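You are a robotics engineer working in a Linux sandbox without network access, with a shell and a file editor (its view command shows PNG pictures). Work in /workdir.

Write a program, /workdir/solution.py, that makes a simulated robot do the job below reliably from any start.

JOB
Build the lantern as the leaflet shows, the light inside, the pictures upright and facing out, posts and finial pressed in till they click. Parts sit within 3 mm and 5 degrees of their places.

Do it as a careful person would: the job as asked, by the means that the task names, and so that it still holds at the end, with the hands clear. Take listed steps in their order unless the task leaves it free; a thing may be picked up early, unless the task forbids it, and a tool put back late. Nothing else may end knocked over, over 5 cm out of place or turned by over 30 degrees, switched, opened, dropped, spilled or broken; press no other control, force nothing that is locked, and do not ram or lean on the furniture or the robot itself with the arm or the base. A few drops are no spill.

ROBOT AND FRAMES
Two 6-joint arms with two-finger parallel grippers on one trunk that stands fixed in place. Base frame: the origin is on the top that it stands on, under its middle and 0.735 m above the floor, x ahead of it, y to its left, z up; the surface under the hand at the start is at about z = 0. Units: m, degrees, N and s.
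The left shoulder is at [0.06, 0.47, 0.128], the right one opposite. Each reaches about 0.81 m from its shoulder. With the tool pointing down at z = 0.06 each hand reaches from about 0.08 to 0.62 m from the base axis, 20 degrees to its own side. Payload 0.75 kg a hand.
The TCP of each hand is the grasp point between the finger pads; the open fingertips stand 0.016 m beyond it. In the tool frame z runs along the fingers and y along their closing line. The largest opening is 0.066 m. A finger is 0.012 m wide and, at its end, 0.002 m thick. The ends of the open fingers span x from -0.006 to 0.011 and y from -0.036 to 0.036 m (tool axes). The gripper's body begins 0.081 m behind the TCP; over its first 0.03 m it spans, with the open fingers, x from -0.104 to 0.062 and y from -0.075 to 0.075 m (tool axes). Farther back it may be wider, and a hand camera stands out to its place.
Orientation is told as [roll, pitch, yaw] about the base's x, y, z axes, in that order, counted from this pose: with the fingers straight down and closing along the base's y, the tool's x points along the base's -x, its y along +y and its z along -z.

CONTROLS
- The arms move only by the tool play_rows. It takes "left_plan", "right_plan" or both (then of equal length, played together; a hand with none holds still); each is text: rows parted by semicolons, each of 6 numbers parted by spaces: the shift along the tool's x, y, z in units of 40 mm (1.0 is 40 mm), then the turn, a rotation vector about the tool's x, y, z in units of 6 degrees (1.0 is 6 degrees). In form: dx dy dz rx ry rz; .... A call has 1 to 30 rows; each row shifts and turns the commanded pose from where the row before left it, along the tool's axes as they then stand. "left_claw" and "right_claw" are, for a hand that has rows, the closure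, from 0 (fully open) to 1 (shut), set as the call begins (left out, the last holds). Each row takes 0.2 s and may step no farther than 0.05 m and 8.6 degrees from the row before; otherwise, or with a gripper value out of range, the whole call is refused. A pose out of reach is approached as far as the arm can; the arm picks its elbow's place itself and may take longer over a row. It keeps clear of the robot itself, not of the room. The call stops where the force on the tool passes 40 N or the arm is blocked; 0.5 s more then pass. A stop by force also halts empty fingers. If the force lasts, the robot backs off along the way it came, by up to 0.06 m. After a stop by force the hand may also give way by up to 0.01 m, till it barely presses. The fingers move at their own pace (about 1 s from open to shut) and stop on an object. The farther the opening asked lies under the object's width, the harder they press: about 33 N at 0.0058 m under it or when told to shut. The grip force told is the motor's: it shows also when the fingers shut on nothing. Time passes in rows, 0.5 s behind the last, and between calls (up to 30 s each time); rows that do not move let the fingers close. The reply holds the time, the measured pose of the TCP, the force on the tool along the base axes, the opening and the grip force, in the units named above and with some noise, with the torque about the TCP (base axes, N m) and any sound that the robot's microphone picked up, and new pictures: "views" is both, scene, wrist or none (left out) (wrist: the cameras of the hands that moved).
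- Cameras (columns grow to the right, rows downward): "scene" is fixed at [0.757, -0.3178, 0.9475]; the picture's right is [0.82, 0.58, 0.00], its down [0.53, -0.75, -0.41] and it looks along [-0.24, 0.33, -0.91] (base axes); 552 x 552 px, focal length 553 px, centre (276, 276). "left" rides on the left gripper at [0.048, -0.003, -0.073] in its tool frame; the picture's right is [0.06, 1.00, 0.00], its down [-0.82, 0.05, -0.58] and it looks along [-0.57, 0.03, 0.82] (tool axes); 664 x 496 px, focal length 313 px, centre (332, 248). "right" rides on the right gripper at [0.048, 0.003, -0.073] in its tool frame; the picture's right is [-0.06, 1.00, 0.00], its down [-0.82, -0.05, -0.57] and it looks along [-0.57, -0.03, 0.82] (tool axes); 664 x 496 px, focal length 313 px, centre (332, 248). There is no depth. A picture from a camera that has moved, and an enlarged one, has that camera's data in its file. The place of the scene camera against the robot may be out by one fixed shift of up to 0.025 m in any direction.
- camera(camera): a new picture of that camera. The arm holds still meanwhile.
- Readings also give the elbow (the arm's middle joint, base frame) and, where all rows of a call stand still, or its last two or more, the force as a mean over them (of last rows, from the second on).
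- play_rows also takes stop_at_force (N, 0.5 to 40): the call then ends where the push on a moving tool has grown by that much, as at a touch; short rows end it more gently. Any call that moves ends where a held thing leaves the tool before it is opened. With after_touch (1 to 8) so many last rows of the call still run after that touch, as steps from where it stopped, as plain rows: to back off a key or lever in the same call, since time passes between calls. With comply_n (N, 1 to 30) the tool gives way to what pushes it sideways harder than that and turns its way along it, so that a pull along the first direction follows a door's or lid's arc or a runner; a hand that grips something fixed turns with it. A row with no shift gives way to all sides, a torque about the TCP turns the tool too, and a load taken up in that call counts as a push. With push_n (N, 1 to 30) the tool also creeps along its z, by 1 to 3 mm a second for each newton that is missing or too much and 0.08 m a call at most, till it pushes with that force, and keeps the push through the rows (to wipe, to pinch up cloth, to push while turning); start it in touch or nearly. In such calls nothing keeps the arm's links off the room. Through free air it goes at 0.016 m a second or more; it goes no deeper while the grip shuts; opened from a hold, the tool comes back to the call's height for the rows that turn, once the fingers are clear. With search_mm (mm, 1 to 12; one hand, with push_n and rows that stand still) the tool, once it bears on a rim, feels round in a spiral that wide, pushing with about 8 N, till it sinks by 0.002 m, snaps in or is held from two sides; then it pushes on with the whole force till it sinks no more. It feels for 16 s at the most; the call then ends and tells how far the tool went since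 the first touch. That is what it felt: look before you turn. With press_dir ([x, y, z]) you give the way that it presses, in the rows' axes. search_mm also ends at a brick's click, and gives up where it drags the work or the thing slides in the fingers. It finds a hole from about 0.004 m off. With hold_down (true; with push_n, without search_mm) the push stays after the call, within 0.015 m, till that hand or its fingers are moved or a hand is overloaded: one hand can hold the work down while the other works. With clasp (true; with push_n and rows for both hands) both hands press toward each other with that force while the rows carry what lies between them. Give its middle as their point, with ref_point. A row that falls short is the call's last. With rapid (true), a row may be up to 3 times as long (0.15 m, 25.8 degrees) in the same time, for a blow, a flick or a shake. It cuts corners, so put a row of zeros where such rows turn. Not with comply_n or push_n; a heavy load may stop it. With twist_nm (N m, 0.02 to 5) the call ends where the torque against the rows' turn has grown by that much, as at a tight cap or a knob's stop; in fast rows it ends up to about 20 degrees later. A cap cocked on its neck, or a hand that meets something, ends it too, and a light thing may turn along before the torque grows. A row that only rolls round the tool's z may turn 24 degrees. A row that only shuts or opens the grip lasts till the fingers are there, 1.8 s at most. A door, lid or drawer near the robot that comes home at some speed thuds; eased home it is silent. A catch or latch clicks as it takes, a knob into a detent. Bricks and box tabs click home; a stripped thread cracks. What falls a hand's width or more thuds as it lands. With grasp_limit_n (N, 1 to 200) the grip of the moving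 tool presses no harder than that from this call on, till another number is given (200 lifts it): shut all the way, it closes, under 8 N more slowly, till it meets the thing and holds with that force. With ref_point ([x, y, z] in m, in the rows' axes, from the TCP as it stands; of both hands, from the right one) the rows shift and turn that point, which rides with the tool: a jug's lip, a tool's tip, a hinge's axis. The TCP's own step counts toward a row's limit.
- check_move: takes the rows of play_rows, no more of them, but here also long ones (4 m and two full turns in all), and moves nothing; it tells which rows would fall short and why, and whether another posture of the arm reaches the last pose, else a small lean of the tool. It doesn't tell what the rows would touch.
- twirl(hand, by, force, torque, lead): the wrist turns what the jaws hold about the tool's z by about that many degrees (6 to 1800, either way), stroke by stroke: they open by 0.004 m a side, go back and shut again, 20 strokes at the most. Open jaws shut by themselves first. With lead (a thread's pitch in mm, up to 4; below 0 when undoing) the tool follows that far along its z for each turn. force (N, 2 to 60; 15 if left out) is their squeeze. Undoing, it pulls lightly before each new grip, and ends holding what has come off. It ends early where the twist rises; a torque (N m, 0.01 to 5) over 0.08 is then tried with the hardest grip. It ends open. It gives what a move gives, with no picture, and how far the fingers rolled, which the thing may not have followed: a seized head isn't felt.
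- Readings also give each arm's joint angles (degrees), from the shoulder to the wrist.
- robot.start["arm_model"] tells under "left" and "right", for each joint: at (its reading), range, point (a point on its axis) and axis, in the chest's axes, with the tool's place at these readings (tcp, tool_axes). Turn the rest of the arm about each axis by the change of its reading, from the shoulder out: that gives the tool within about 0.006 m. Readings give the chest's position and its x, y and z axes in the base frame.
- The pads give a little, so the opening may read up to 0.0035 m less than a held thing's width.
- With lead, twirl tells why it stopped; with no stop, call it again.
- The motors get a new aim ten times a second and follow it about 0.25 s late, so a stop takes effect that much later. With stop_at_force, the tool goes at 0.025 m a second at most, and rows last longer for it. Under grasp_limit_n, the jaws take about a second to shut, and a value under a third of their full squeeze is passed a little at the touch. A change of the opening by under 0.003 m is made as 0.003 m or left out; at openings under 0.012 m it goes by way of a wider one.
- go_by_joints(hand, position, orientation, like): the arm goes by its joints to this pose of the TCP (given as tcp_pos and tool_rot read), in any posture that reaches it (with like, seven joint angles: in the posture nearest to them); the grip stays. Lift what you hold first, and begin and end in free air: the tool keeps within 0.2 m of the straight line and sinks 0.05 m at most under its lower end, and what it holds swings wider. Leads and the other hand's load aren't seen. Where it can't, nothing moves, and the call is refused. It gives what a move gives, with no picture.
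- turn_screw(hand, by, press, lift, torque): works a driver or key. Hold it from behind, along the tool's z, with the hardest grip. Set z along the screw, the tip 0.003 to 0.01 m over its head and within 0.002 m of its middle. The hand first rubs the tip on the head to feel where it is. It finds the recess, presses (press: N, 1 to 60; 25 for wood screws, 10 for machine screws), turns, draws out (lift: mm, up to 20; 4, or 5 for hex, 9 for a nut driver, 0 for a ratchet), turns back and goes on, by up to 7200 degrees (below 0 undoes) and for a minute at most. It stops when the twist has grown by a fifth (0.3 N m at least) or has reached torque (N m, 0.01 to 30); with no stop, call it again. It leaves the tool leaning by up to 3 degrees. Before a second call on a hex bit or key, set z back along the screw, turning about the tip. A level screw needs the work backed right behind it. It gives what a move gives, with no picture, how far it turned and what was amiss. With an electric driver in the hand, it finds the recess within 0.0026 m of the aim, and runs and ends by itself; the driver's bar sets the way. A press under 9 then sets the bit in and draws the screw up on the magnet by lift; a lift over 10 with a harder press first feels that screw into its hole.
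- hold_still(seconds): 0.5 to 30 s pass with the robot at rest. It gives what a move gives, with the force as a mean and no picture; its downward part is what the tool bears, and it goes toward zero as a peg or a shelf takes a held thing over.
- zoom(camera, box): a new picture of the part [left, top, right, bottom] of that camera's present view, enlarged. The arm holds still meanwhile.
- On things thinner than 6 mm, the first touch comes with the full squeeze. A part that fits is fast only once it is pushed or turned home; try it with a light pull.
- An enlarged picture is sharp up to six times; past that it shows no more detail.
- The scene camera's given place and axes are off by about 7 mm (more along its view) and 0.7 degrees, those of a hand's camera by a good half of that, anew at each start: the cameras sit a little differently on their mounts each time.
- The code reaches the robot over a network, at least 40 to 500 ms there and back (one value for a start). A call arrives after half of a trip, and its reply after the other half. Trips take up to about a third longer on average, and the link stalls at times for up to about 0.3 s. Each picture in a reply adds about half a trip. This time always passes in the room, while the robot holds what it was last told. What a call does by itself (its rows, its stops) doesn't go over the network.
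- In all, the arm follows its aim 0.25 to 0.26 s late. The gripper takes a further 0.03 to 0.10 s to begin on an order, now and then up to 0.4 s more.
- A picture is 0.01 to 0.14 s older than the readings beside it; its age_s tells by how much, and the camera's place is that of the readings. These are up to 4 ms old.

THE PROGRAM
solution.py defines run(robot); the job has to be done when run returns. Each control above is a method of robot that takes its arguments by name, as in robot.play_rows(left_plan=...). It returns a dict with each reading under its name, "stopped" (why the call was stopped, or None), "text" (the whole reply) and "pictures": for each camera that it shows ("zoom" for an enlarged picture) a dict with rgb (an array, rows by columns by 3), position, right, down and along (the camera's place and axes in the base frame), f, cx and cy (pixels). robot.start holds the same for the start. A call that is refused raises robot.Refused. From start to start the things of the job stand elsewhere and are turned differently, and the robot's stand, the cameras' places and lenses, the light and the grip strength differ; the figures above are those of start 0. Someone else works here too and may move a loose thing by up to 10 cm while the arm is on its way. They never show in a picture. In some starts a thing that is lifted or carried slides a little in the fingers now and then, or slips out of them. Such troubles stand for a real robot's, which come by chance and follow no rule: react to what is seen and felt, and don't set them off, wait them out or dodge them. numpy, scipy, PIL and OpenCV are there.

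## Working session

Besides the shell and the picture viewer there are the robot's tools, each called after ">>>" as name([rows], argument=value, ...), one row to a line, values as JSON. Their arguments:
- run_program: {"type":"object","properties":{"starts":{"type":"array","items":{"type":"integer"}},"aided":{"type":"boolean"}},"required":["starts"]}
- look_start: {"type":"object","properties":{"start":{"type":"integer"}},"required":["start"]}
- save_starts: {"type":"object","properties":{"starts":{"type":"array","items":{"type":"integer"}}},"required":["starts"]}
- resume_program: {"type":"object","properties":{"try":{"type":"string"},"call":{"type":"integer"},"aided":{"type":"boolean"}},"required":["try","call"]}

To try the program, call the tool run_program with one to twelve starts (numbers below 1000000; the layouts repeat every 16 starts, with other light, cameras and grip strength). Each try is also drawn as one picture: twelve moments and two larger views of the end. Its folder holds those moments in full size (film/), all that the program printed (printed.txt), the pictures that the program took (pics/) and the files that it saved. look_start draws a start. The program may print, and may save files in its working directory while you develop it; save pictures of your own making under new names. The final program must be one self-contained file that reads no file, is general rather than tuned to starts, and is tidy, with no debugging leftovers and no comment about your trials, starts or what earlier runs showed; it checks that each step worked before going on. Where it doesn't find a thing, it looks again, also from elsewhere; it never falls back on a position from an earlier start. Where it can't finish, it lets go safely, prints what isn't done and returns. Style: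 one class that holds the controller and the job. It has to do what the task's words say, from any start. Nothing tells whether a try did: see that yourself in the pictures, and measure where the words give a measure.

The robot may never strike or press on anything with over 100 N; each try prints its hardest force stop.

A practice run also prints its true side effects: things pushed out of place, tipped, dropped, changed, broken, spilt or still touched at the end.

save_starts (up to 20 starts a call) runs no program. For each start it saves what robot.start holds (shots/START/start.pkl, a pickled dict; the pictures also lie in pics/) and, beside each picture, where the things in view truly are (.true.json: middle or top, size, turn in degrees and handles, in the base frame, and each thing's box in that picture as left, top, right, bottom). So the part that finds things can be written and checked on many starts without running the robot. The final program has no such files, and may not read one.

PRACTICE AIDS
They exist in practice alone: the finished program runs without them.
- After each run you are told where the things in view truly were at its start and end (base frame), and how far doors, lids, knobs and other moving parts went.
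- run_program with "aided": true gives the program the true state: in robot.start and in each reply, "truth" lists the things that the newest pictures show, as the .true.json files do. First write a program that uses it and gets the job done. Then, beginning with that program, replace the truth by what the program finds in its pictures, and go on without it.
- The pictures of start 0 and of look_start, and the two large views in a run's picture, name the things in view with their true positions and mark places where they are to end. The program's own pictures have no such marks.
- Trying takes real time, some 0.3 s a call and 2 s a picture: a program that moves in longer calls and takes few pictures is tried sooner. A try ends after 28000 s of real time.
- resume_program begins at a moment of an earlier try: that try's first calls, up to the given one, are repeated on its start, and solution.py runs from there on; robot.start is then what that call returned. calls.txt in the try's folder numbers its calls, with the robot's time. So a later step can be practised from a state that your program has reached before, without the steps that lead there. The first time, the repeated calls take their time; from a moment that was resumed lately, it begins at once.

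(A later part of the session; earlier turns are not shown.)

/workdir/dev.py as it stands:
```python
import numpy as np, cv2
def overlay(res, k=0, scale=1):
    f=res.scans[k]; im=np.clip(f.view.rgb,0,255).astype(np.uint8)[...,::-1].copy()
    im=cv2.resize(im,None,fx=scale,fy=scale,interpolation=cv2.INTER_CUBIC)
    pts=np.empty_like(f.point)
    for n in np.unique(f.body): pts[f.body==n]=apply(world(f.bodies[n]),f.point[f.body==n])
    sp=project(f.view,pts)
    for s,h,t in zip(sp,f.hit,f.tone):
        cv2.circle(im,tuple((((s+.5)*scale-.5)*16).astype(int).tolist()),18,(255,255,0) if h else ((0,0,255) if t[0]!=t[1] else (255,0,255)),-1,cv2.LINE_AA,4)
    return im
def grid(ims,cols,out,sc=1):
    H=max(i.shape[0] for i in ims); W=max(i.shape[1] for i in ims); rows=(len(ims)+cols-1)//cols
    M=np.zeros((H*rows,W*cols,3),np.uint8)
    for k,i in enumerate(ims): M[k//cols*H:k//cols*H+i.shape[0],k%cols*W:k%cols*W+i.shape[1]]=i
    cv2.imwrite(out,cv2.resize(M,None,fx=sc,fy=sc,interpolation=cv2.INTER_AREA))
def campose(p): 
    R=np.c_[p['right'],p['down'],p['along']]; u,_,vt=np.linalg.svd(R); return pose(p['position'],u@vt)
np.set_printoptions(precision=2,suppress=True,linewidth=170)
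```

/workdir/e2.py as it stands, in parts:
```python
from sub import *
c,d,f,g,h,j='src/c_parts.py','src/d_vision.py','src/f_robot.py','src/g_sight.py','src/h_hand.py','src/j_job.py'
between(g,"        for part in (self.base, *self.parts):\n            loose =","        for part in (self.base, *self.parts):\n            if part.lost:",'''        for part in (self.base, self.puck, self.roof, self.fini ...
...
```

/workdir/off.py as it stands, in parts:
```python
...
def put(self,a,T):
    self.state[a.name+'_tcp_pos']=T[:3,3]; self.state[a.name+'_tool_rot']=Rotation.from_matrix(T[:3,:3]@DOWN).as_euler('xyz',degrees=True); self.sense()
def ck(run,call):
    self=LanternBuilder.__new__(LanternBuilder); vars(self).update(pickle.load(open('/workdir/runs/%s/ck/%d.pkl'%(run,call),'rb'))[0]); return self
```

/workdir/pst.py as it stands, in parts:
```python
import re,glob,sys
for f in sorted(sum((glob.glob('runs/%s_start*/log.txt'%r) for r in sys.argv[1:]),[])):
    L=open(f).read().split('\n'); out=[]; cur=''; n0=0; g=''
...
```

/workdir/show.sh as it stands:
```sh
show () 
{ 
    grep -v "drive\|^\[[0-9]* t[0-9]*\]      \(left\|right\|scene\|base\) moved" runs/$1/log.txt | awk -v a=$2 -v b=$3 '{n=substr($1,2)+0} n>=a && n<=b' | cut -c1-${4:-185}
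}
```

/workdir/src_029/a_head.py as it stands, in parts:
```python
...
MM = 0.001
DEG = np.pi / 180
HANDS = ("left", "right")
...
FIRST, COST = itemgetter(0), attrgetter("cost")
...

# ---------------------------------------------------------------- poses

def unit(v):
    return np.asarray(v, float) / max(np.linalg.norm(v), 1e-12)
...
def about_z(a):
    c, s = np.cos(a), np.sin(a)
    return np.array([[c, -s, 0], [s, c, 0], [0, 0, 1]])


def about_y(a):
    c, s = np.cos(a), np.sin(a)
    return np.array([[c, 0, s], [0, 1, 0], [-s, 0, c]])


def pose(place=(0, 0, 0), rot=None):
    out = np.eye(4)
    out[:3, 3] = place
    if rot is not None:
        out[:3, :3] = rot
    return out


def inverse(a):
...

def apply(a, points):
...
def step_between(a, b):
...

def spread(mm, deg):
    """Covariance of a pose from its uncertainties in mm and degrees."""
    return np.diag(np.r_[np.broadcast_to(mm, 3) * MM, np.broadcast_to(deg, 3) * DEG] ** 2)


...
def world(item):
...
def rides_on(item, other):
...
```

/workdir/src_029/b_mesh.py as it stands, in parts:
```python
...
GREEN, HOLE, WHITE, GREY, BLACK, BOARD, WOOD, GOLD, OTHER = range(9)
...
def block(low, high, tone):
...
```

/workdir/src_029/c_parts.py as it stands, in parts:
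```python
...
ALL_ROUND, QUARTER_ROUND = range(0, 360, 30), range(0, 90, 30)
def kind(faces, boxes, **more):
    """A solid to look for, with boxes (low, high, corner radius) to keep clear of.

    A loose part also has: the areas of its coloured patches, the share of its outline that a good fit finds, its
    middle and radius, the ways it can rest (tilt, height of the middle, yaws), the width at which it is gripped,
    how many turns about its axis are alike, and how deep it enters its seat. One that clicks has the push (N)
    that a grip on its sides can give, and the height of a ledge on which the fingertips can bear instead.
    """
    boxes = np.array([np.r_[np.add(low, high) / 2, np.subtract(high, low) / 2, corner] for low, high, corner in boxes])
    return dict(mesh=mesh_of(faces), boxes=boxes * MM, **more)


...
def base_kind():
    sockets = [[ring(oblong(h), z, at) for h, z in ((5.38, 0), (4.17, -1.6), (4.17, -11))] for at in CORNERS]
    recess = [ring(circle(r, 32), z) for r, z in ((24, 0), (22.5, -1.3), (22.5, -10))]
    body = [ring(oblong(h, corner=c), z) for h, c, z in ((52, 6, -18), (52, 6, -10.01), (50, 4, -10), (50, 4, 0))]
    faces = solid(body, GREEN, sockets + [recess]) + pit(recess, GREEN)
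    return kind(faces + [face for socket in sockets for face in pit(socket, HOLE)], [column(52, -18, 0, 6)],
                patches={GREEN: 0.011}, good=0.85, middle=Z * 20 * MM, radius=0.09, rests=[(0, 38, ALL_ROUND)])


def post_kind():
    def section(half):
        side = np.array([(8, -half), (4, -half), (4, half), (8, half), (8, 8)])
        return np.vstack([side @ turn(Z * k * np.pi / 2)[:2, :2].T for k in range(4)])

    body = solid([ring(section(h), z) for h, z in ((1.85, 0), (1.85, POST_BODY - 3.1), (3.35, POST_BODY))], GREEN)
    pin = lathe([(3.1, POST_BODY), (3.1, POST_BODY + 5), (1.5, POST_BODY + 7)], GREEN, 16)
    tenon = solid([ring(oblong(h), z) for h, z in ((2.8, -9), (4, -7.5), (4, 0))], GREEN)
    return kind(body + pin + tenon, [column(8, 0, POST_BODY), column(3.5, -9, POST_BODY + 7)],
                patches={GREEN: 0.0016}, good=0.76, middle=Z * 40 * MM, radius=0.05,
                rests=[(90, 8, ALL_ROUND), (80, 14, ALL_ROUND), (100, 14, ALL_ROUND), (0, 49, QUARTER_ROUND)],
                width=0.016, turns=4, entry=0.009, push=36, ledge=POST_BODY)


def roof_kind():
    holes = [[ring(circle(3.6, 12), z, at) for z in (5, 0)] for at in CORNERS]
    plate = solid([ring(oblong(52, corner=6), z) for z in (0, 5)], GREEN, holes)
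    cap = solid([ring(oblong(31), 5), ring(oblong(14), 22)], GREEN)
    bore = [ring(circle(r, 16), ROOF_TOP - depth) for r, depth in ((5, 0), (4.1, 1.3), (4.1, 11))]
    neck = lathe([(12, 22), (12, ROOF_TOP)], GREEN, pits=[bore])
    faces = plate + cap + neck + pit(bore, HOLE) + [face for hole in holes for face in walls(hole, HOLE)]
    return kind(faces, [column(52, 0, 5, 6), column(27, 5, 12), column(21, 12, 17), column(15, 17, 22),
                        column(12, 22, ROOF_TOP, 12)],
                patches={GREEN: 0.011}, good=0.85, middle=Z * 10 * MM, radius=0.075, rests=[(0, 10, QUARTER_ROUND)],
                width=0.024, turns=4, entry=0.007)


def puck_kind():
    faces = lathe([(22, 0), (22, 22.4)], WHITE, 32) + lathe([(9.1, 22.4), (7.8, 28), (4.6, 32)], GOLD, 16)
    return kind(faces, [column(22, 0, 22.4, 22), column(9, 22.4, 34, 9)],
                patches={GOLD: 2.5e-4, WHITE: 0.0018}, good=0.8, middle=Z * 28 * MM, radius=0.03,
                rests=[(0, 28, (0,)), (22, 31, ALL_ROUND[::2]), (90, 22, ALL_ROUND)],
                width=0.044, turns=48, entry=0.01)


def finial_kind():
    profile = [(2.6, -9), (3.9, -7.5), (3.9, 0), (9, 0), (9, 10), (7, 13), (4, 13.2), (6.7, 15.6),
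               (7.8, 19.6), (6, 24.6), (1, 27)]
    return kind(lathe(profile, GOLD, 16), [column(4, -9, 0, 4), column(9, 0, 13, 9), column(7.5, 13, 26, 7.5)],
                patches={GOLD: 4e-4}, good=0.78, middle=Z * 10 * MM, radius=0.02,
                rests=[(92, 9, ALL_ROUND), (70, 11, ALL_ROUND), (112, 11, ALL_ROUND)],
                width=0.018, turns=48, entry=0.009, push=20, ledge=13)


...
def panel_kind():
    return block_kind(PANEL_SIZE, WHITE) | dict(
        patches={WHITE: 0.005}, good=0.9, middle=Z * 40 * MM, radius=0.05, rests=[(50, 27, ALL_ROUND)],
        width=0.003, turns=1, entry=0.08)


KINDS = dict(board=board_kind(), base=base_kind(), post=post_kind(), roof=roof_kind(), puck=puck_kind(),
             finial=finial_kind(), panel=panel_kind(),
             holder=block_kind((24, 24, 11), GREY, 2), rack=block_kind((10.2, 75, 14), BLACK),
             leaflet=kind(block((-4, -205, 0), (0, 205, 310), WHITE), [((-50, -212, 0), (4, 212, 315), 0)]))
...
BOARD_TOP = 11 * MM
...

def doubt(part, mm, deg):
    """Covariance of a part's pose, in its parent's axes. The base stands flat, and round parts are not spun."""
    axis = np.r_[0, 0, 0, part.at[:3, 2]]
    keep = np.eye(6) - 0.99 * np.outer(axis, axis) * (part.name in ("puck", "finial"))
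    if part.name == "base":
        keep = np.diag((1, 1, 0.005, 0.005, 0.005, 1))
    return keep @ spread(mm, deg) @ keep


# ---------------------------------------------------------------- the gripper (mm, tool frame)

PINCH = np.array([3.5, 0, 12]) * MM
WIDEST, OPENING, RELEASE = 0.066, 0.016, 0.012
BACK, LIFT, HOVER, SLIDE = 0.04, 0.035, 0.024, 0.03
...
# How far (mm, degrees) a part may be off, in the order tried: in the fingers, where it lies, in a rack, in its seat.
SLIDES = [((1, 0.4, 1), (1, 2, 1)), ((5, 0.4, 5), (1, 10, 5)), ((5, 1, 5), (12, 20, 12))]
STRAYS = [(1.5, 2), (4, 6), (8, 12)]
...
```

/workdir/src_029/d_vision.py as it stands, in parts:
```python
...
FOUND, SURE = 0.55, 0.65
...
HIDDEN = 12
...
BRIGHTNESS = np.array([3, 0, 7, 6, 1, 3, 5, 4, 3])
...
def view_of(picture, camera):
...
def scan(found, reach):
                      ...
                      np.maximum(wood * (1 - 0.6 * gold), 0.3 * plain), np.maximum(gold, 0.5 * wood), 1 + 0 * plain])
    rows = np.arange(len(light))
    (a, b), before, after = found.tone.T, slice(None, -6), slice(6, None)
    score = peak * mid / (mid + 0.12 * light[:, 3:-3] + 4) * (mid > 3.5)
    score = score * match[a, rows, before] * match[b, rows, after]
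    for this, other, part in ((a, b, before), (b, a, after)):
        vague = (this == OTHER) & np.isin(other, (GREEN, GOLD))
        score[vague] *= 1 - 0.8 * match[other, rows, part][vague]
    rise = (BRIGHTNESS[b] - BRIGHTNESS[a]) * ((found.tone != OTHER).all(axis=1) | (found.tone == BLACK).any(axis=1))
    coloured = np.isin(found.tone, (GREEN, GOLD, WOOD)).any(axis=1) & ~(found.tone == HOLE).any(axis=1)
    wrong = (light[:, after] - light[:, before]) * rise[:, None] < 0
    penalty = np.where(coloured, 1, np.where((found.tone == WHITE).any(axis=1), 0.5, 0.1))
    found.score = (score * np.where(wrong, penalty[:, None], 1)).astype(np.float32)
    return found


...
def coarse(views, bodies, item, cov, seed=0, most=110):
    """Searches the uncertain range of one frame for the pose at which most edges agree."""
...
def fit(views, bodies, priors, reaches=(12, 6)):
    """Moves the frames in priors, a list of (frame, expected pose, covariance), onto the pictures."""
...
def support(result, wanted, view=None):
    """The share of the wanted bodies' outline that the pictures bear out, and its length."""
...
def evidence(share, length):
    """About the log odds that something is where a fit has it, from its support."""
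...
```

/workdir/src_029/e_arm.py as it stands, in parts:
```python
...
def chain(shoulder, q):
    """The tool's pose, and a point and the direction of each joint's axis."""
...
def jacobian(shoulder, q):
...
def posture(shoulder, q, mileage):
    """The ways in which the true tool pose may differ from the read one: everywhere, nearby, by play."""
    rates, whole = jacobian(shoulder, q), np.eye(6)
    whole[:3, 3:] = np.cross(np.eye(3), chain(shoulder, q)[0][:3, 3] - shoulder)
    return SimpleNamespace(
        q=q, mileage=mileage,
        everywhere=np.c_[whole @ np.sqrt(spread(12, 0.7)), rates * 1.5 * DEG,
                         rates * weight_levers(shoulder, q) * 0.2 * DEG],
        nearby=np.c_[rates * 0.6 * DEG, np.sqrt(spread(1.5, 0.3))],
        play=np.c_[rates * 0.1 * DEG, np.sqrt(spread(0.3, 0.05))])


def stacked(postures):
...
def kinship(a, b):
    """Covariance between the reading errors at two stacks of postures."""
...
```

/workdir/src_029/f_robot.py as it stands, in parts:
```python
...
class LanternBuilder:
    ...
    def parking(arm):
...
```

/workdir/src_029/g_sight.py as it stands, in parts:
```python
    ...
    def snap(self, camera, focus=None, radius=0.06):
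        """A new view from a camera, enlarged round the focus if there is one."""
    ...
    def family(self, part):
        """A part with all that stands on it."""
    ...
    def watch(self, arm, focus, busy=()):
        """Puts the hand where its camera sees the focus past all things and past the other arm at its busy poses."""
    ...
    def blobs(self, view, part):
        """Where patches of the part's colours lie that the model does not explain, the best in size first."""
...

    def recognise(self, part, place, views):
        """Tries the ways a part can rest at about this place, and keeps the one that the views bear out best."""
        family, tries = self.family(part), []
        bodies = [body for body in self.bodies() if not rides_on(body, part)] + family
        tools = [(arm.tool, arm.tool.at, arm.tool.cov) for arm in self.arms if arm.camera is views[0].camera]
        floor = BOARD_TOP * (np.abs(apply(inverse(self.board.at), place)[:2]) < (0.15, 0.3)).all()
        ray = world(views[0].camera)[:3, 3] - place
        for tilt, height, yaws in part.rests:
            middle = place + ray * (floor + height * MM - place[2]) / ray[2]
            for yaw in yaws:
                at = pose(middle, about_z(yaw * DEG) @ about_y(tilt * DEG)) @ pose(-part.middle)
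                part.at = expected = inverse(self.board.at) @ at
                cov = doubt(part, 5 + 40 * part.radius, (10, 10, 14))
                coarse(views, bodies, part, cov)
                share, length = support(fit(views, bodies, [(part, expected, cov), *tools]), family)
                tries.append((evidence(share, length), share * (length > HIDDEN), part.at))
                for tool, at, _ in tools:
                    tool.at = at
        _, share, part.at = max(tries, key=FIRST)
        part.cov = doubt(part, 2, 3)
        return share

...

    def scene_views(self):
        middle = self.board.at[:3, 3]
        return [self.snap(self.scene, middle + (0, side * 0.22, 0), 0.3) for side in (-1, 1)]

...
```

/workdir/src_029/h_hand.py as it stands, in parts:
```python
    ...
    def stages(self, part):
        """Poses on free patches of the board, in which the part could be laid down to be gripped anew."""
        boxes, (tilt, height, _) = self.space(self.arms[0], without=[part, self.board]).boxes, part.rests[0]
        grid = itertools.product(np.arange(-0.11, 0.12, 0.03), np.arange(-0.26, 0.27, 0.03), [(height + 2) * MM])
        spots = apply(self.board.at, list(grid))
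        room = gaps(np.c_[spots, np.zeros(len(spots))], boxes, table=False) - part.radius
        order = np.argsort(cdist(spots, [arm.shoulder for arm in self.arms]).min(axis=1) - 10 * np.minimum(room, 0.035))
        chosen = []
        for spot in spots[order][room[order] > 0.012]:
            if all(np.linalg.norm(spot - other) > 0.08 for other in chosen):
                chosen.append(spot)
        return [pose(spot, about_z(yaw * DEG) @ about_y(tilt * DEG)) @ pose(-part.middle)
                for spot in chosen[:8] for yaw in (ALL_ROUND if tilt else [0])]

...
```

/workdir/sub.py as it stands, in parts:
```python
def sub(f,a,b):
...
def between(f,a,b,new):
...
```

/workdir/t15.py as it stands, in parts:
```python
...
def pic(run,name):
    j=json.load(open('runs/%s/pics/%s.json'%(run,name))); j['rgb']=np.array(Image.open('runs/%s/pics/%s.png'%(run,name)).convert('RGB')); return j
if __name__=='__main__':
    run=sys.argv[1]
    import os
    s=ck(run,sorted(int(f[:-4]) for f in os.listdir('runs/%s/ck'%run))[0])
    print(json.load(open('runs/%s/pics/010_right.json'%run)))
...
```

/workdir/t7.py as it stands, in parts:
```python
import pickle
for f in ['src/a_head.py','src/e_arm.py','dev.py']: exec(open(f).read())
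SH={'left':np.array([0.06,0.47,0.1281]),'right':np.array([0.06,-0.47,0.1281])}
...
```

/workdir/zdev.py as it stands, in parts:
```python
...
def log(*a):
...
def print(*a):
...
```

View /workdir/v/m.png

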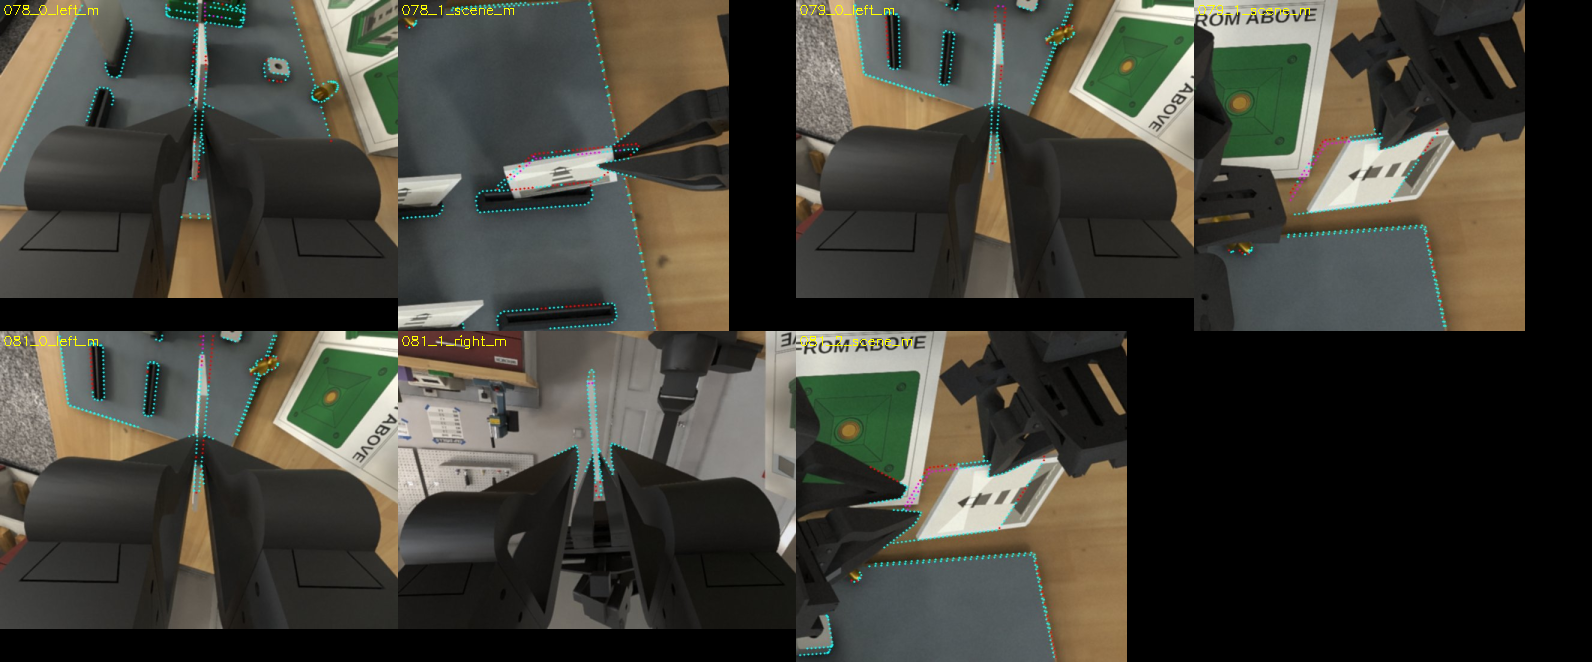

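```bash
cd /workdir && . ./show.sh; show 029_start54 540 600 165 | grep -v "glance" | head -60; echo; show 029_start55 595 680 165 | grep -v "glance\|glide\|travel\|measure #"| head -70
```

```text
[541 t749] measure #108 right:0.89/375 lantern 0.86/126
[543 t749] recognise #109 roof 2 [ 0.41 -0.15  0.02] 0.91 [407.3 -150.2 11.2 | z 0.00 0.00 1.00 y 0.10 0.99 -0.00]
[543 t749] CHECKPOINT roof 543
[543 t749] =========== INSTALL roof [0.0 0.0 80.0 | z 0.00 0.00 1.00 y 0.00 1.00 0.00]
[543 t749]   plan roof right 0.6 
[543 t749] > take right roof [5.2 -9.0 37.9 | z -0.32 0.56 -0.77 y 0.87 0.50 -0.00]
[543 t749] > reach_for right roof [5.2 -9.0 37.9 | z -0.32 0.56 -0.77 y 0.87 0.50 -0.00]
[543 t749] > travel right [422.0 -183.0 79.8 | z -0.26 0.59 -0.77 y 0.91 0.41 -0.00] right_claw=0.3939
[546 t757] measure #110 right:0.92/290 scene:0.91/295 lantern 1.00/45
[546 t757]      roof moved (-0.1 -0.1 -0.1 | -0.1 -0.1 -0.0) sd (0.1 0.1 0.2 | 0.2 0.2 0.1) sup 0.86/256 [407.2 -150.2 11.1 | z -0.00 0.00 1.00 y 0.10 0.99 -0.00]
[546 t757] > glide right [415.0 -167.8 59.8 | z -0.26 0.58 -0.77 y 0.91 0.41 -0.00]
[549 t759] measure #111 right:0.92/256 scene:0.90/262 lantern 1.00/39
[549 t759]      roof moved (0.0 -0.0 0.0 | -0.1 -0.1 0.0) sd (0.1 0.1 0.2 | 0.2 0.1 0.1) sup 0.85/246 [407.2 -150.3 11.1 | z -0.00 0.01 1.00 y 0.10 0.99 -0.01]
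[549 t759] > glide right [411.3 -159.5 49.1 | z -0.26 0.58 -0.77 y 0.91 0.41 0.00]
[552 t764]   claw right 0.0 -> 23.1 26.3
[552 t764] > glide right [411.5 -159.6 83.0 | z -0.26 0.58 -0.77 y 0.91 0.41 -0.00] step=0.008
[553 t766] CALL play_rows stopped in row 8 (right hand): the held thing left the tool; the commanded pose is now the measured one {'stopped in row 8 (right hand)': '
[554 t767] PRINT Setback: the right arm was stopped in row 8 (right hand): the held thing left the tool; the commanded pose is now the measured one.
[554 t767] > recover
[554 t767] > travel left [359.8 469.8 258.1 | z 0.00 0.00 -1.00 y 0.00 1.00 0.00]
[555 t768] > travel right [359.8 -470.2 258.1 | z 0.00 0.00 -1.00 y 0.00 1.00 0.00]
[558 t773] > spot roof <generator object LanternBuilder.search_views at 0x7f57459d0040>
[561 t773] recognise #112 roof 1 [ 0.41 -0.15  0.03] 0.85 [408.1 -150.9 11.5 | z -0.00 -0.00 1.00 y 0.10 0.99 0.00]
[561 t773] > study roof
[561 t773] > watch right [ 408.1 -151.    21.5]
[561 t773] > travel right [405.8 -253.8 84.3 | z -0.07 0.83 -0.55 y 0.15 0.55 0.82]
[564 t780] measure #113 right:0.89/327 lantern 0.84/170
[566 t780] recognise #114 roof 2 [ 0.41 -0.15  0.02] 0.91 [408.1 -151.0 11.2 | z 0.00 0.00 1.00 y 0.10 0.99 -0.00]
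[566 t780] CHECKPOINT roof 566
[566 t780] =========== INSTALL roof [0.0 0.0 80.0 | z 0.00 0.00 1.00 y 0.00 1.00 0.00]
[566 t780]   plan roof right 0.6 
[566 t780] > take right roof [-5.2 9.0 37.9 | z 0.32 -0.56 -0.77 y -0.87 -0.50 0.00]
[566 t780] > reach_for right roof [-5.2 9.0 37.9 | z 0.32 -0.56 -0.77 y -0.87 -0.50 0.00]
[566 t780] > travel right [393.3 -117.8 79.7 | z 0.26 -0.59 -0.76 y -0.91 -0.41 0.00] right_claw=0.3939
[570 t791] measure #115 right:0.92/277 scene:0.93/383 lantern 0.96/44
[570 t791]      roof moved (-0.0 0.2 0.1 | 0.3 0.1 -0.1) sd (0.1 0.1 0.2 | 0.2 0.2 0.1) sup 0.89/309 [408.0 -150.8 11.4 | z 0.00 -0.00 1.00 y 0.10 0.99 0.00]
[570 t791] > glide right [400.2 -133.1 60.0 | z 0.26 -0.59 -0.77 y -0.91 -0.41 0.00]
[573 t794] measure #116 right:0.89/244 scene:0.92/360 lantern 0.98/31
[573 t794]      roof moved (-0.0 -0.0 -0.1 | -0.0 -0.0 0.0) sd (0.1 0.1 0.2 | 0.2 0.1 0.1) sup 0.86/303 [408.0 -150.8 11.3 | z 0.00 -0.00 1.00 y 0.10 0.99 0.00]
[573 t794] > glide right [403.9 -141.4 49.2 | z 0.26 -0.59 -0.77 y -0.91 -0.41 0.00]
[576 t798]   claw right 0.0 -> 23.1 25.4
[576 t798] > glide right [404.5 -141.0 85.1 | z 0.26 -0.59 -0.77 y -0.91 -0.41 0.00] step=0.008
[579 t801] measure #117 right:0.93/303 scene:0.97/363 lantern 1.00/33
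[579 t801]      roof moved (0.1 -0.1 0.3 | -0.0 0.1 -0.0) sd (0.1 0.1 0.1 | 0.1 0.1 0.1) sup 0.95/306 [408.3 -150.8 45.7 | z 0.00 -0.00 1.00 y 0.10 0.99 0.00]
[579 t801]   plan roof right 0.0 
[579 t801] > carry right [0.0 0.0 80.0 | z 0.00 -0.00 1.00 y -1.00 0.00 -0.00]
[579 t801] > watch left [463.6  28.6 115.9] [[454.3 23.0 178.9 | z 0.56 0.33 -0.76 y 0.50 -0.86 -0.00],[454.3 23.1 154.9 | z 0.56 0.33 -0.76 y 0.50 -0.86 -0.00],[432
[579 t801] > travel left [435.5 124.9 184.2 | z 0.15 -0.82 -0.55 y -0.29 0.50 -0.82]
[582 t808] measure #118 left:0.90/233 lantern 0.88/180
[582 t808] > travel right [454.3 23.0 178.9 | z 0.56 0.33 -0.76 y 0.50 -0.86 -0.00]
[586 t813] measure #119 left:0.90/247 right:0.93/392 scene:0.92/351 lantern 0.93/287
[586 t813]      roof moved (0.0 0.0 -0.0 | -0.0 0.0 -0.1) sd (0.1 0.1 0.1 | 0.1 0.1 0.1) sup 0.92/352 [462.1 28.1 140.9 | z 0.01 -0.00 1.00 y -1.00 -0.01 0.01]
[586 t813]    carry (-0.5 1.4 32.1 | 0.4 -0.1 0.0)
[586 t813] > enter right [[0.0 0.0 91.0 | z 0.00 -0.00 1.00 y -1.00 0.00 -0.00],[0.0 0.0 89.0 | z 0.00 -0.00 1.00 y -1.00 0.00 -0.00],[0.0 0.0 87.0 | z 0.00 -0.00 1.
[586 t813] > land right [454.3 23.1 158.8 | z 0.56 0.33 -0.76 y 0.50 -0.86 -0.00]
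[590 t817] measure #120 left:0.94/188 right:0.89/379 scene:0.91/327 lantern 0.96/213
[590 t817]      roof moved (-0.1 0.0 0.1 | -0.1 0.1 -0.1) sd (0.1 0.1 0.1 | 0.1 0.1 0.1) sup 0.91/320 [463.5 28.5 119.8 | z -0.01 -0.00 1.00 y -1.00 -0.00 -0.01]
[590 t817]    MISS (-0.2 -0.1 -0.1 | -0.3 0.0 -0.3)
[590 t817] > land right [454.4 23.1 159.0 | z 0.55 0.33 -0.77 y 0.51 -0.86 -0.01] [[454.5 23.1 157.0 | z 0.55 0.33 -0.77 y 0.51 -0.86 -0.01],[454.5 23.1 155.0 | z 0.
[591 t822] > press right [2]

[597 t993]      finial moved (-0.0 0.0 -0.0 | 0.0 -0.1 0.1) sd (0.1 0.2 0.2 | 0.2 0.7 0.6) sup 0.88/81 [466.7 -75.6 148.7 | z 0.00 0.00 1.00 y 1.00 -0.10 -0.00]
[597 t993]    IN (-0.1 -0.5 1.5 | -0.0 -0.2 0.2)
[597 t993] > press left range(12, 21, 4)
[601 t1001] > let_go left base
[603 t1003]   claw left 30.0 -> 30.6 0.0
[607 t1006]      finial moved (-0.3 0.2 1.2 | 0.0 0.1 -0.0) sd (0.2 0.2 0.1 | 0.6 0.8 0.0) sup 0.89/99 [466.7 -75.2 148.3 | z 0.00 -0.00 1.00 y 1.00 -0.10 -0.00]
[607 t1006]    SEATED (-0.2 -0.4 1.2 | -0.1 0.0 -0.0)
[607 t1006] > press_home finial
[607 t1006] > reach_for right finial [4.5 -5.9 30.0 | z -0.21 0.27 -0.94 y 0.79 0.61 -0.00]
[612 t1026]      finial moved (-0.7 -0.1 0.2 | 0.3 -0.5 0.0) sd (0.5 0.4 1.2 | 1.5 1.3 0.0) sup 1.00/19 [466.4 -75.5 147.4 | z -0.01 -0.00 1.00 y 1.00 -0.10 0.01]
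[615 t1030]      finial moved (0.1 0.1 0.1 | -0.1 0.1 -0.0) sd (0.3 0.3 0.7 | 0.9 0.9 0.0) sup 0.96/26 [466.5 -75.4 147.5 | z -0.01 -0.00 1.00 y 1.00 -0.10 0.01]
[620 t1040]   claw right 0.0 -> 13.7 33.6
[620 t1040] > press right [10,20,26,31]
[626 t1049] CALL play_rows stopped in row 3 (right hand): the force on the tool passed its limit at 40 N (the readings are from after the stop); the commanded pose i
[629 t1052]   claw right 30.0 -> 29.9 0.0
[633 t1054]      finial moved (-0.5 -0.1 0.0 | 0.1 -0.6 0.0) sd (0.4 0.4 1.1 | 1.2 1.1 0.0) sup 0.92/22 [465.5 -77.3 147.2 | z -0.01 -0.00 1.00 y 1.00 -0.10 0.01]
[633 t1054]    SEATED (0.1 -0.5 0.0 | 0.6 0.2 0.0)
[633 t1054] PRINT Setback: the finial has not clicked.
[633 t1054] > recover
[637 t1072] CHECKPOINT finial 637
[637 t1072] =========== INSTALL finial [0.0 0.0 118.0 | z 0.00 0.00 1.00 y 0.00 1.00 0.00]
[640 t1072]      finial moved (-0.3 -0.0 0.7 | -0.1 -0.3 -0.0) sd (0.5 0.4 1.5 | 1.2 1.2 0.0) sup 0.88/12 [465.8 -77.1 147.8 | z -0.01 0.00 1.00 y -0.03 1.00 -0.00]
[640 t1072]    SEATED (-0.3 -0.0 0.7 | -0.1 -0.3 -0.0)
[640 t1072] > press_home finial
[640 t1072] > reach_for right finial [-3.7 -6.4 30.0 | z 0.17 0.30 -0.94 y 0.87 -0.50 -0.00]
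[643 t1083]      finial moved (-0.5 0.0 0.0 | -0.2 -0.4 -0.0) sd (0.5 0.5 1.2 | 1.4 1.3 0.0) sup 0.77/21 [465.5 -77.1 147.2 | z -0.01 0.00 1.00 y -0.03 1.00 -0.00]
[646 t1086]      finial moved (0.0 0.2 -0.0 | -0.3 0.1 -0.0) sd (0.3 0.3 0.6 | 0.9 0.9 0.0) sup 0.87/27 [465.5 -77.0 147.1 | z -0.01 0.01 1.00 y -0.03 1.00 -0.01]
[651 t1096]   claw right 0.0 -> 13.7 33.4
[651 t1096] > press right [10,20,26,31]
[654 t1101] CALL play_rows None {'heard': 'snap'} []
[656 t1103]   claw right 30.0 -> 29.9 0.1
[660 t1106]      finial moved (0.3 -0.1 0.7 | 0.1 0.4 0.0) sd (0.4 0.4 1.1 | 1.1 1.1 0.0) sup 0.90/24 [466.1 -77.7 147.8 | z 0.01 -0.00 1.00 y -0.03 1.00 0.00]
[660 t1106]    SEATED (0.3 -0.1 0.7 | 0.1 0.4 0.0)
[660 t1106] > recover
[663 t1118] > recover
[677 t1124] PRINT The lantern is built.
[677 t1124] PRINT real 1799 s, cpu 156 s
```

```bash
cd /workdir && cat > t21.py <<'E'
exec(open('off.py').read())
r=np.array([.3,.1,.2]); d=np.array([.01,-.02,.03]); print(np.cross(np.eye(3),r)@d, np.cross(d,r))
old=posture
def new(shoulder,q,mileage,sg=-1,a=12,b=.7):
    p=old(shoulder,q,mileage); whole=np.eye(6); whole[:3,3:]=sg*np.cross(np.eye(3),chain(shoulder,q)[0][:3,3]-shoulder)
    p.everywhere[:,:6]=whole@np.sqrt(spread(a,b)); return p
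data=[x for f in glob.glob('runs/02[89]_start*/arms.pkl') for x in pickle.load(open(f,'rb'))]
for sg,a,b in ((1,12,.7),(-1,12,.7),(-1,12,.3),(-1,8,.5),(-1,12,1.2),(0,12,.7)):
    tot=0
    for sh,sights,_ in data:
        if len(sights)<10: continue
        ps=stacked([new(sh,p.q,p.mileage,sg,a,b) for p,_,_ in sights]); K=kinship(ps,ps)+block_diag(*[n for *_,n in sights]); e=np.concatenate([x[1] for x in sights])
        tot+=-.5*e@np.linalg.solve(K,e)-.5*np.linalg.slogdet(K)[1]
    print(sg,a,b,round(tot))
E
python3 t21.py
```

```text
[ 0.01 -0.01 -0.01] [-0.01  0.01  0.01]
1 12 0.7 120646
-1 12 0.7 120749
-1 12 0.3 120778
-1 8 0.5 120806
-1 12 1.2 120712
0 12 0.7 120712
```

```bash
cd /workdir && python3 - <<'E'
from sub import *
sub('src/a_head.py','def spread(mm, deg):','''def pivoted(lever):
    """Takes a small step about a pivot to the step of a frame that lies a lever away from it."""
    return np.block([[np.eye(3), np.cross(lever, np.eye(3))], [np.zeros((3, 3)), np.eye(3)]])


def spread(mm, deg):''')
sub('src/e_arm.py','''    rates, whole = jacobian(shoulder, q), np.eye(6)
    whole[:3, 3:] = np.cross(np.eye(3), chain(shoulder, q)[0][:3, 3] - shoulder)
''','''    rates, whole = jacobian(shoulder, q), pivoted(chain(shoulder, q)[0][:3, 3] - shoulder)
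''')
sub('src/e_arm.py','spread(12, 0.7)','spread(12, 0.5)')
between('src/c_parts.py','def doubt(','\n\n# ------','''def doubt(part, mm, deg):
    """Covariance of a part's pose, in its parent's axes.

    The base stands flat, round parts are not spun, and what is held turns about the fingertips.
    """
    axis = np.r_[0, 0, 0, part.at[:3, 2]]
    keep = np.eye(6) - 0.99 * np.outer(axis, axis) * (part.name in ("puck", "finial"))
    if part.name == "base":
        keep = np.diag((1, 1, 0.005, 0.005, 0.005, 1))
    if part.parent.name in HANDS:
        keep = pivoted(part.at[:3, 3] - PINCH) @ keep
    return keep @ spread(mm, deg) @ keep.T
''')
p='src/c_parts.py'
sub(p,'SLIDES = [((1, 0.4, 1), (1, 2, 1)), ((5, 0.4, 5), (1, 10, 5)), ((5, 1, 5), (12, 20, 12))]',
      'SLIDES = [((1, 0.5, 1), (1, 2, 1)), ((4, 0.6, 4), (2, 10, 4)), ((10, 1, 10), (10, 20, 10))]')
sub(p,'rests=[(0, 38, ALL_ROUND)])','\n                rests=[(0, 38, ALL_ROUND, 2)])')
sub(p,'radius=0.09, \n','radius=0.09,\n')
sub(p,'rests=[(90, 8, ALL_ROUND), (80, 14, ALL_ROUND), (100, 14, ALL_ROUND), (0, 49, QUARTER_ROUND)],',
      'rests=[(90, 8, ALL_ROUND, 3), (78, 15, ALL_ROUND, 8), (102, 15, ALL_ROUND, 8),\n                       (0, 50, QUARTER_ROUND, 3)],')
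sub(p,'radius=0.075, rests=[(0, 10, QUARTER_ROUND)],\n','radius=0.075,\n                rests=[(0, 10, QUARTER_ROUND, 1.5), (0, 12, QUARTER_ROUND, 10)],\n')
sub(p,'rests=[(0, 28, (0,)), (22, 31, ALL_ROUND[::2]), (90, 22, ALL_ROUND)],','rests=[(0, 28, (0,), 1.5), (20, 31, ALL_ROUND[::2], 8), (90, 22, ALL_ROUND, 5)],')
sub(p,'rests=[(92, 9, ALL_ROUND), (70, 11, ALL_ROUND), (112, 11, ALL_ROUND)],','rests=[(91, 9, ALL_ROUND, 3), (70, 11, ALL_ROUND, 10), (112, 11, ALL_ROUND, 10)],')
sub(p,'radius=0.05, rests=[(50, 27, ALL_ROUND)],\n','radius=0.05,\n        rests=[(50, 27, ALL_ROUND, 15), (90, 1.5, ALL_ROUND, 3)],\n')
between(p,'    A loose part also has:','    """\n    boxes = np.array','''    A loose part also has: the areas of its coloured patches, the share of its outline that a good fit finds, its
    middle and radius, the ways it can rest (tilt, height of the middle, yaws, slack in the tilt), the width at which
    it is gripped, how many turns about its axis are alike, and how deep it enters its seat. One that clicks has the
    push (N) that a grip on its sides can give, and the height of a ledge on which the fingertips can bear instead.
''')
sub('src/h_hand.py','(tilt, height, _) = self.space','(tilt, height, *_) = self.space')
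between('src/g_sight.py','    def recognise(','    def scene_views','''    def resting(self, part, place, eye):
        """The poses in which a part may rest on the line from an eye to a place, each with the slack in its tilt."""
        inset = ((0.15, 0.3) - np.abs(apply(inverse(self.board.at), place)[:2])).min()
        for floor in [0] * (inset < 0.015) + [BOARD_TOP] * (inset > -0.015):
            for tilt, height, yaws, slack in part.rests:
                middle = place + (eye - place) * (floor + height * MM - place[2]) / (eye - place)[2]
                for yaw in yaws:
                    at = pose(middle, about_z(yaw * DEG) @ about_y(tilt * DEG)) @ pose(-part.middle)
                    yield inverse(self.board.at) @ at, slack

    def recognise(self, part, place, views):
        """Tries the ways a part can rest at about this place, and keeps the one that the views bear out best."""
        family, part.tracked, wide, tries = self.family(part), True, 5 + 40 * part.radius, []
        bodies = [body for body in self.bodies() if not rides_on(body, part)] + family
        tools = [(arm.tool, arm.tool.at, arm.tool.cov) for arm in self.arms if arm.camera is views[0].camera]
        for expected, slack in self.resting(part, place, world(views[0].camera)[:3, 3]):
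            part.at = expected
            cov = doubt(part, (wide, wide, 0.5 + slack / 2), (slack, slack, 14))
            coarse(views, bodies, part, cov)
            share, length = support(fit(views, bodies, [(part, expected, cov), *tools]), family)
            off = step_between(expected, part.at)
            odds = evidence(share, length) - slack / 3 - off @ np.linalg.solve(cov, off) / 2
            tries.append((odds, share * (length > HIDDEN), part.at))
            for tool, at, _ in tools:
                tool.at = at
        _, share, part.at = max(tries, key=FIRST)
        part.cov = doubt(part, 2, 3)
        return share

    def spot(self, part, views):
        """Looks for a loose part in the views, and enters it in the model if it is there."""
        self.things = [item for item in self.things if not rides_on(item, part)]
        part.parent, part.lost = self.board, True
        for view in views:
            for place in self.blobs(view, part)[:4]:
                if self.recognise(part, place, [self.snap(view.camera, place, part.radius + 0.03)]) > SURE:
                    self.things += self.family(part)
                    part.lost = part.studied = part.tracked = False
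                    return

    def study(self, part):
        """Looks at a part from a hand as well, since one view leaves its place and tilt in doubt."""
        place = apply(world(part), part.middle)
        arm = min(self.arms, key=lambda each: np.linalg.norm(place - each.shoulder) + bool(each.held))
        self.watch(arm, place)
        views = [self.snap(camera, place, part.radius + 0.03) for camera in (arm.camera, self.scene)]
        part.lost, part.studied = self.recognise(part, place, views) < SURE, True

''')
sub('src/d_vision.py','''    rise = (BRIGHTNESS[b]''','''    calm = np.minimum(*(ndimage.correlate1d(slope, np.r_[np.ones(4), np.zeros(9)][::way] / 4, mode="nearest")
                        for way in (1, -1)))[:, 2:-2]
    pale = (found.tone.min(axis=1) == WHITE) & (found.tone.max(axis=1) == OTHER)
    score[pale] *= np.clip(mid / (calm + 1e-3) - 2.5, 0, 1)[pale]
    rise = (BRIGHTNESS[b]''')
E
cat > t22.py <<'E'
exec(open('t15.py').read().split("if __name__")[0])
import os,re,subprocess
def picname(run,call):
    return os.path.basename(subprocess.check_output(['python3','picof.py',run,str(call)]).decode().strip())[:-4]
seen=set()
for d in sorted(glob.glob('runs/02[89]_start*'))[::-1][int(sys.argv[1])::2]:
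    run=d.split('/')[1]
    cks=sorted(int(f[:-4]) for f in os.listdir('runs/%s/ck'%run))
    s=ck(run,cks[0])
    for a in s.arms: put(s,a,s.parking(a))
    for p in (s.puck,s.roof,s.finial): vars(p).update(KINDS[p.name])
    L=open(d+'/log.txt').read().split('\n'); out=run
    for l in L:
        m=re.match(r'\[(\d+) t\d+\] recognise #\d+ (\w+) 1 \[(.*?)\] ([\d.]+) \[(.*?) \|',l)
        if not m or int(m[1])>24: continue
        part=getattr(s,m[2]); ref=part.at; v=view_of(pic(run,picname(run,m[1])),s.scene)
        bl=s.blobs(v,part) if 0 else None
        cam=world(s.scene); ray=cam[:3,:3]@np.r_[(np.array(v.size)/2-v.centre)/v.f,1]; place=cam[:3,3]+ray*(0.025-cam[2,3])/ray[2]
        t=time.time(); sh=s.recognise(part,place,[v]); W=world(part); R=s.board.at@ref
        out+=' | %s %s>%.2f'%(part.name[:2],m[4],sh)+(' d%.1f z%.1f t%.0f/%.0f'%(np.linalg.norm((W-R)[:3,3])/MM,W[2,3]/MM,np.arccos(W[2,2])/DEG,np.arccos(R[2,2])/DEG) if sh>.5 else '')
        part.at=ref
    print(out,flush=True)
E
(python3 t22.py 0 > v/p1.txt & python3 t22.py 1 > v/p2.txt; wait); cat v/p1.txt v/p2.txt | sort
```

```text
Traceback (most recent call last):
  File "/workdir/t22.py", line 19, in <module>
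    t=time.time(); sh=s.recognise(part,place,[v]); W=world(part); R=s.board.at@ref
                      ~~~~~~~~~~~^^^^^^^^^^^^^^^^
  File "/tmp/all.py", line 1472, in recognise
    for expected, slack in self.resting(part, place, world(views[0].camera)[:3, 3]):
                           ~~~~~~~~~~~~^^^^^^^^^^^^^^^^^^^^^^^^^^^^^^^^^^^^^^^^^^^^
  File "/tmp/all.py", line 1460, in resting
    for floor in [0] * (inset < 0.015) + [BOARD_TOP] * (inset > -0.015):
                 ~~~~^~~~~~~~~~~~~~~~~
TypeError: can't multiply sequence by non-int of type 'numpy.bool'
Traceback (most recent call last):
  File "/workdir/t22.py", line 19, in <module>
    t=time.time(); sh=s.recognise(part,place,[v]); W=world(part); R=s.board.at@ref
                      ~~~~~~~~~~~^^^^^^^^^^^^^^^^
  File "/tmp/all.py", line 1472, in recognise
    for expected, slack in self.resting(part, place, world(views[0].camera)[:3, 3]):
                           ~~~~~~~~~~~~^^^^^^^^^^^^^^^^^^^^^^^^^^^^^^^^^^^^^^^^^^^^
  File "/tmp/all.py", line 1460, in resting
    for floor in [0] * (inset < 0.015) + [BOARD_TOP] * (inset > -0.015):
                 ~~~~^~~~~~~~~~~~~~~~~
TypeError: can't multiply sequence by non-int of type 'numpy.bool'
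```

```bash
cd /workdir && python3 - <<'E'
from sub import *
sub('src/g_sight.py','for floor in [0] * (inset < 0.015) + [BOARD_TOP] * (inset > -0.015):','for floor in itertools.compress((0, BOARD_TOP), (inset < 0.015, inset > -0.015)):')
E
(python3 t22.py 0 > v/p1.txt & python3 t22.py 1 > v/p2.txt; wait); cat v/p1.txt v/p2.txt | sort
```

```text
028_start17 | ro 0.86>0.87 d0.2 z11.9 t1/0 | pu 0.37>0.33 | pu 0.99>0.97 d0.4 z-0.3 t1/3 | fi 0.94>0.94 d0.7 z20.0 t91/90
028_start32 | ro 0.94>0.94 d0.8 z10.5 t1/0 | pu 0.95>1.00 d0.9 z10.7 t2/3 | fi 1.00>0.98 d6.0 z14.5 t106/68
028_start35 | ro 0.95>0.96 d1.8 z12.6 t1/1 | pu 1.00>1.00 d0.8 z11.1 t1/3 | fi 0.92>0.92 d1.1 z20.0 t91/90
028_start36 | ro 0.91>0.89 d0.2 z11.3 t1/0 | pu 0.45>0.32 | pu 0.93>0.93 d0.5 z11.0 t1/3 | fi 0.89>0.85 d0.3 z19.9 t91/89
028_start39 | ro 0.88>0.90 d0.8 z11.1 t1/0 | pu 1.00>1.00 d4.3 z4.0 t24/20 | fi 0.96>0.87 d1.0 z9.1 t91/91
028_start40 | ro 0.92>0.93 d0.5 z12.0 t1/0 | pu 0.38>0.43 | pu 1.00>0.99 d2.2 z10.9 t1/3 | fi 0.98>0.98 d1.0 z19.8 t90/90
028_start41 | ro 0.96>0.96 d0.0 z11.3 t1/0 | pu 1.00>0.91 d0.6 z10.9 t0/2 | fi 1.00>1.00 d0.3 z9.0 t91/90
028_start42 | ro 0.94>0.94 d0.2 z10.8 t0/0 | pu 0.60>0.59 d18.3 z21.6 t97/99 | fi 0.95>0.90 d0.8 z9.1 t91/90
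028_start43 | ro 0.87>0.85 d0.2 z11.4 t1/0 | pu 0.49>0.35 | pu 1.00>0.97 d0.2 z11.0 t1/2 | fi 0.95>0.87 d0.4 z20.0 t91/90
028_start44 | ro 0.95>0.94 d0.5 z10.4 t1/1 | pu 0.38>0.37 | pu 1.00>0.96 d0.7 z10.8 t0/2 | fi 1.00>0.98 d0.5 z20.1 t91/90
028_start45 | ro 0.89>0.89 d0.1 z11.4 t1/0 | pu 0.82>0.91 d0.5 z11.0 t1/2 | fi 0.94>0.93 d0.8 z20.0 t90/89
028_start46 | ro 0.94>0.94 d0.4 z11.2 t0/0 | pu 0.43>0.41 | pu 1.00>0.90 d0.6 z10.9 t0/2 | fi 0.98>0.88 d5.3 z9.1 t92/110
029_start47 | ro 0.87>0.96 d2.2 z9.5 t0/0 | pu 0.96>0.93 d5.9 z5.2 t29/27 | fi 1.00>1.00 d0.2 z20.1 t90/90
029_start48 | ro 0.89>0.93 d0.1 z10.6 t1/0 | pu 0.96>0.96 d1.6 z10.9 t1/2 | fi 1.00>1.00 d0.9 z7.1 t68/68
029_start49 | ro 0.82>0.87 d1.1 z12.9 t1/1 | pu 0.44>0.26 | pu 0.78>0.99 d20.4 z0.1 t0/21 | fi 0.99>0.99 d1.5 z19.9 t91/90
029_start50 | ro 0.86>0.86 d0.2 z10.6 t1/0 | pu 0.83>0.95 d3.0 z5.0 t18/20 | fi 0.99>1.00 d0.6 z19.9 t91/90
029_start51 | ro 0.98>0.97 d3.6 z11.4 t0/1 | pu 0.99>1.00 d1.0 z11.7 t2/3 | fi 0.91>0.97 d1.6 z20.5 t90/90
029_start52 | ro 0.95>0.95 d0.8 z12.3 t1/1 | pu 0.90>0.81 d8.7 z16.9 t14/4 | fi 0.96>0.99 d0.1 z19.8 t91/90
029_start53 | ro 0.90>0.90 d0.1 z11.2 t1/0 | pu 1.00>1.00 d0.7 z10.9 t1/2 | fi 0.92>0.86 d1.0 z20.1 t91/90
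029_start54 | ro 0.66>0.87 d2.2 z8.5 t1/0 | pu 0.33>0.38 | pu 0.99>0.95 d1.6 z10.6 t2/2 | fi 0.98>1.00 d0.6 z20.1 t91/90
029_start55 | ro 0.85>0.86 d0.9 z15.1 t1/1 | pu 1.00>1.00 d4.7 z2.7 t20/20 | fi 0.76>0.79 d0.9 z9.1 t91/91
029_start56 | ro 0.93>0.93 d0.4 z11.9 t1/0 | pu 0.95>1.00 d2.1 z11.1 t1/3 | fi 0.98>1.00 d0.8 z19.9 t90/89
029_start57 | ro 0.96>0.97 d0.4 z10.0 t0/0 | pu 0.96>0.99 d1.8 z12.0 t2/2 | fi 1.00>1.00 d0.2 z8.9 t91/90
029_start58 | ro 0.92>0.94 d0.1 z11.2 t0/0 | pu 0.50>0.62 d253.5 z22.2 t98/2 | pu 0.87>0.96 d1.5 z11.0 t0/2 | fi 1.00>0.98 d0.2 z9.2 t91/90
```

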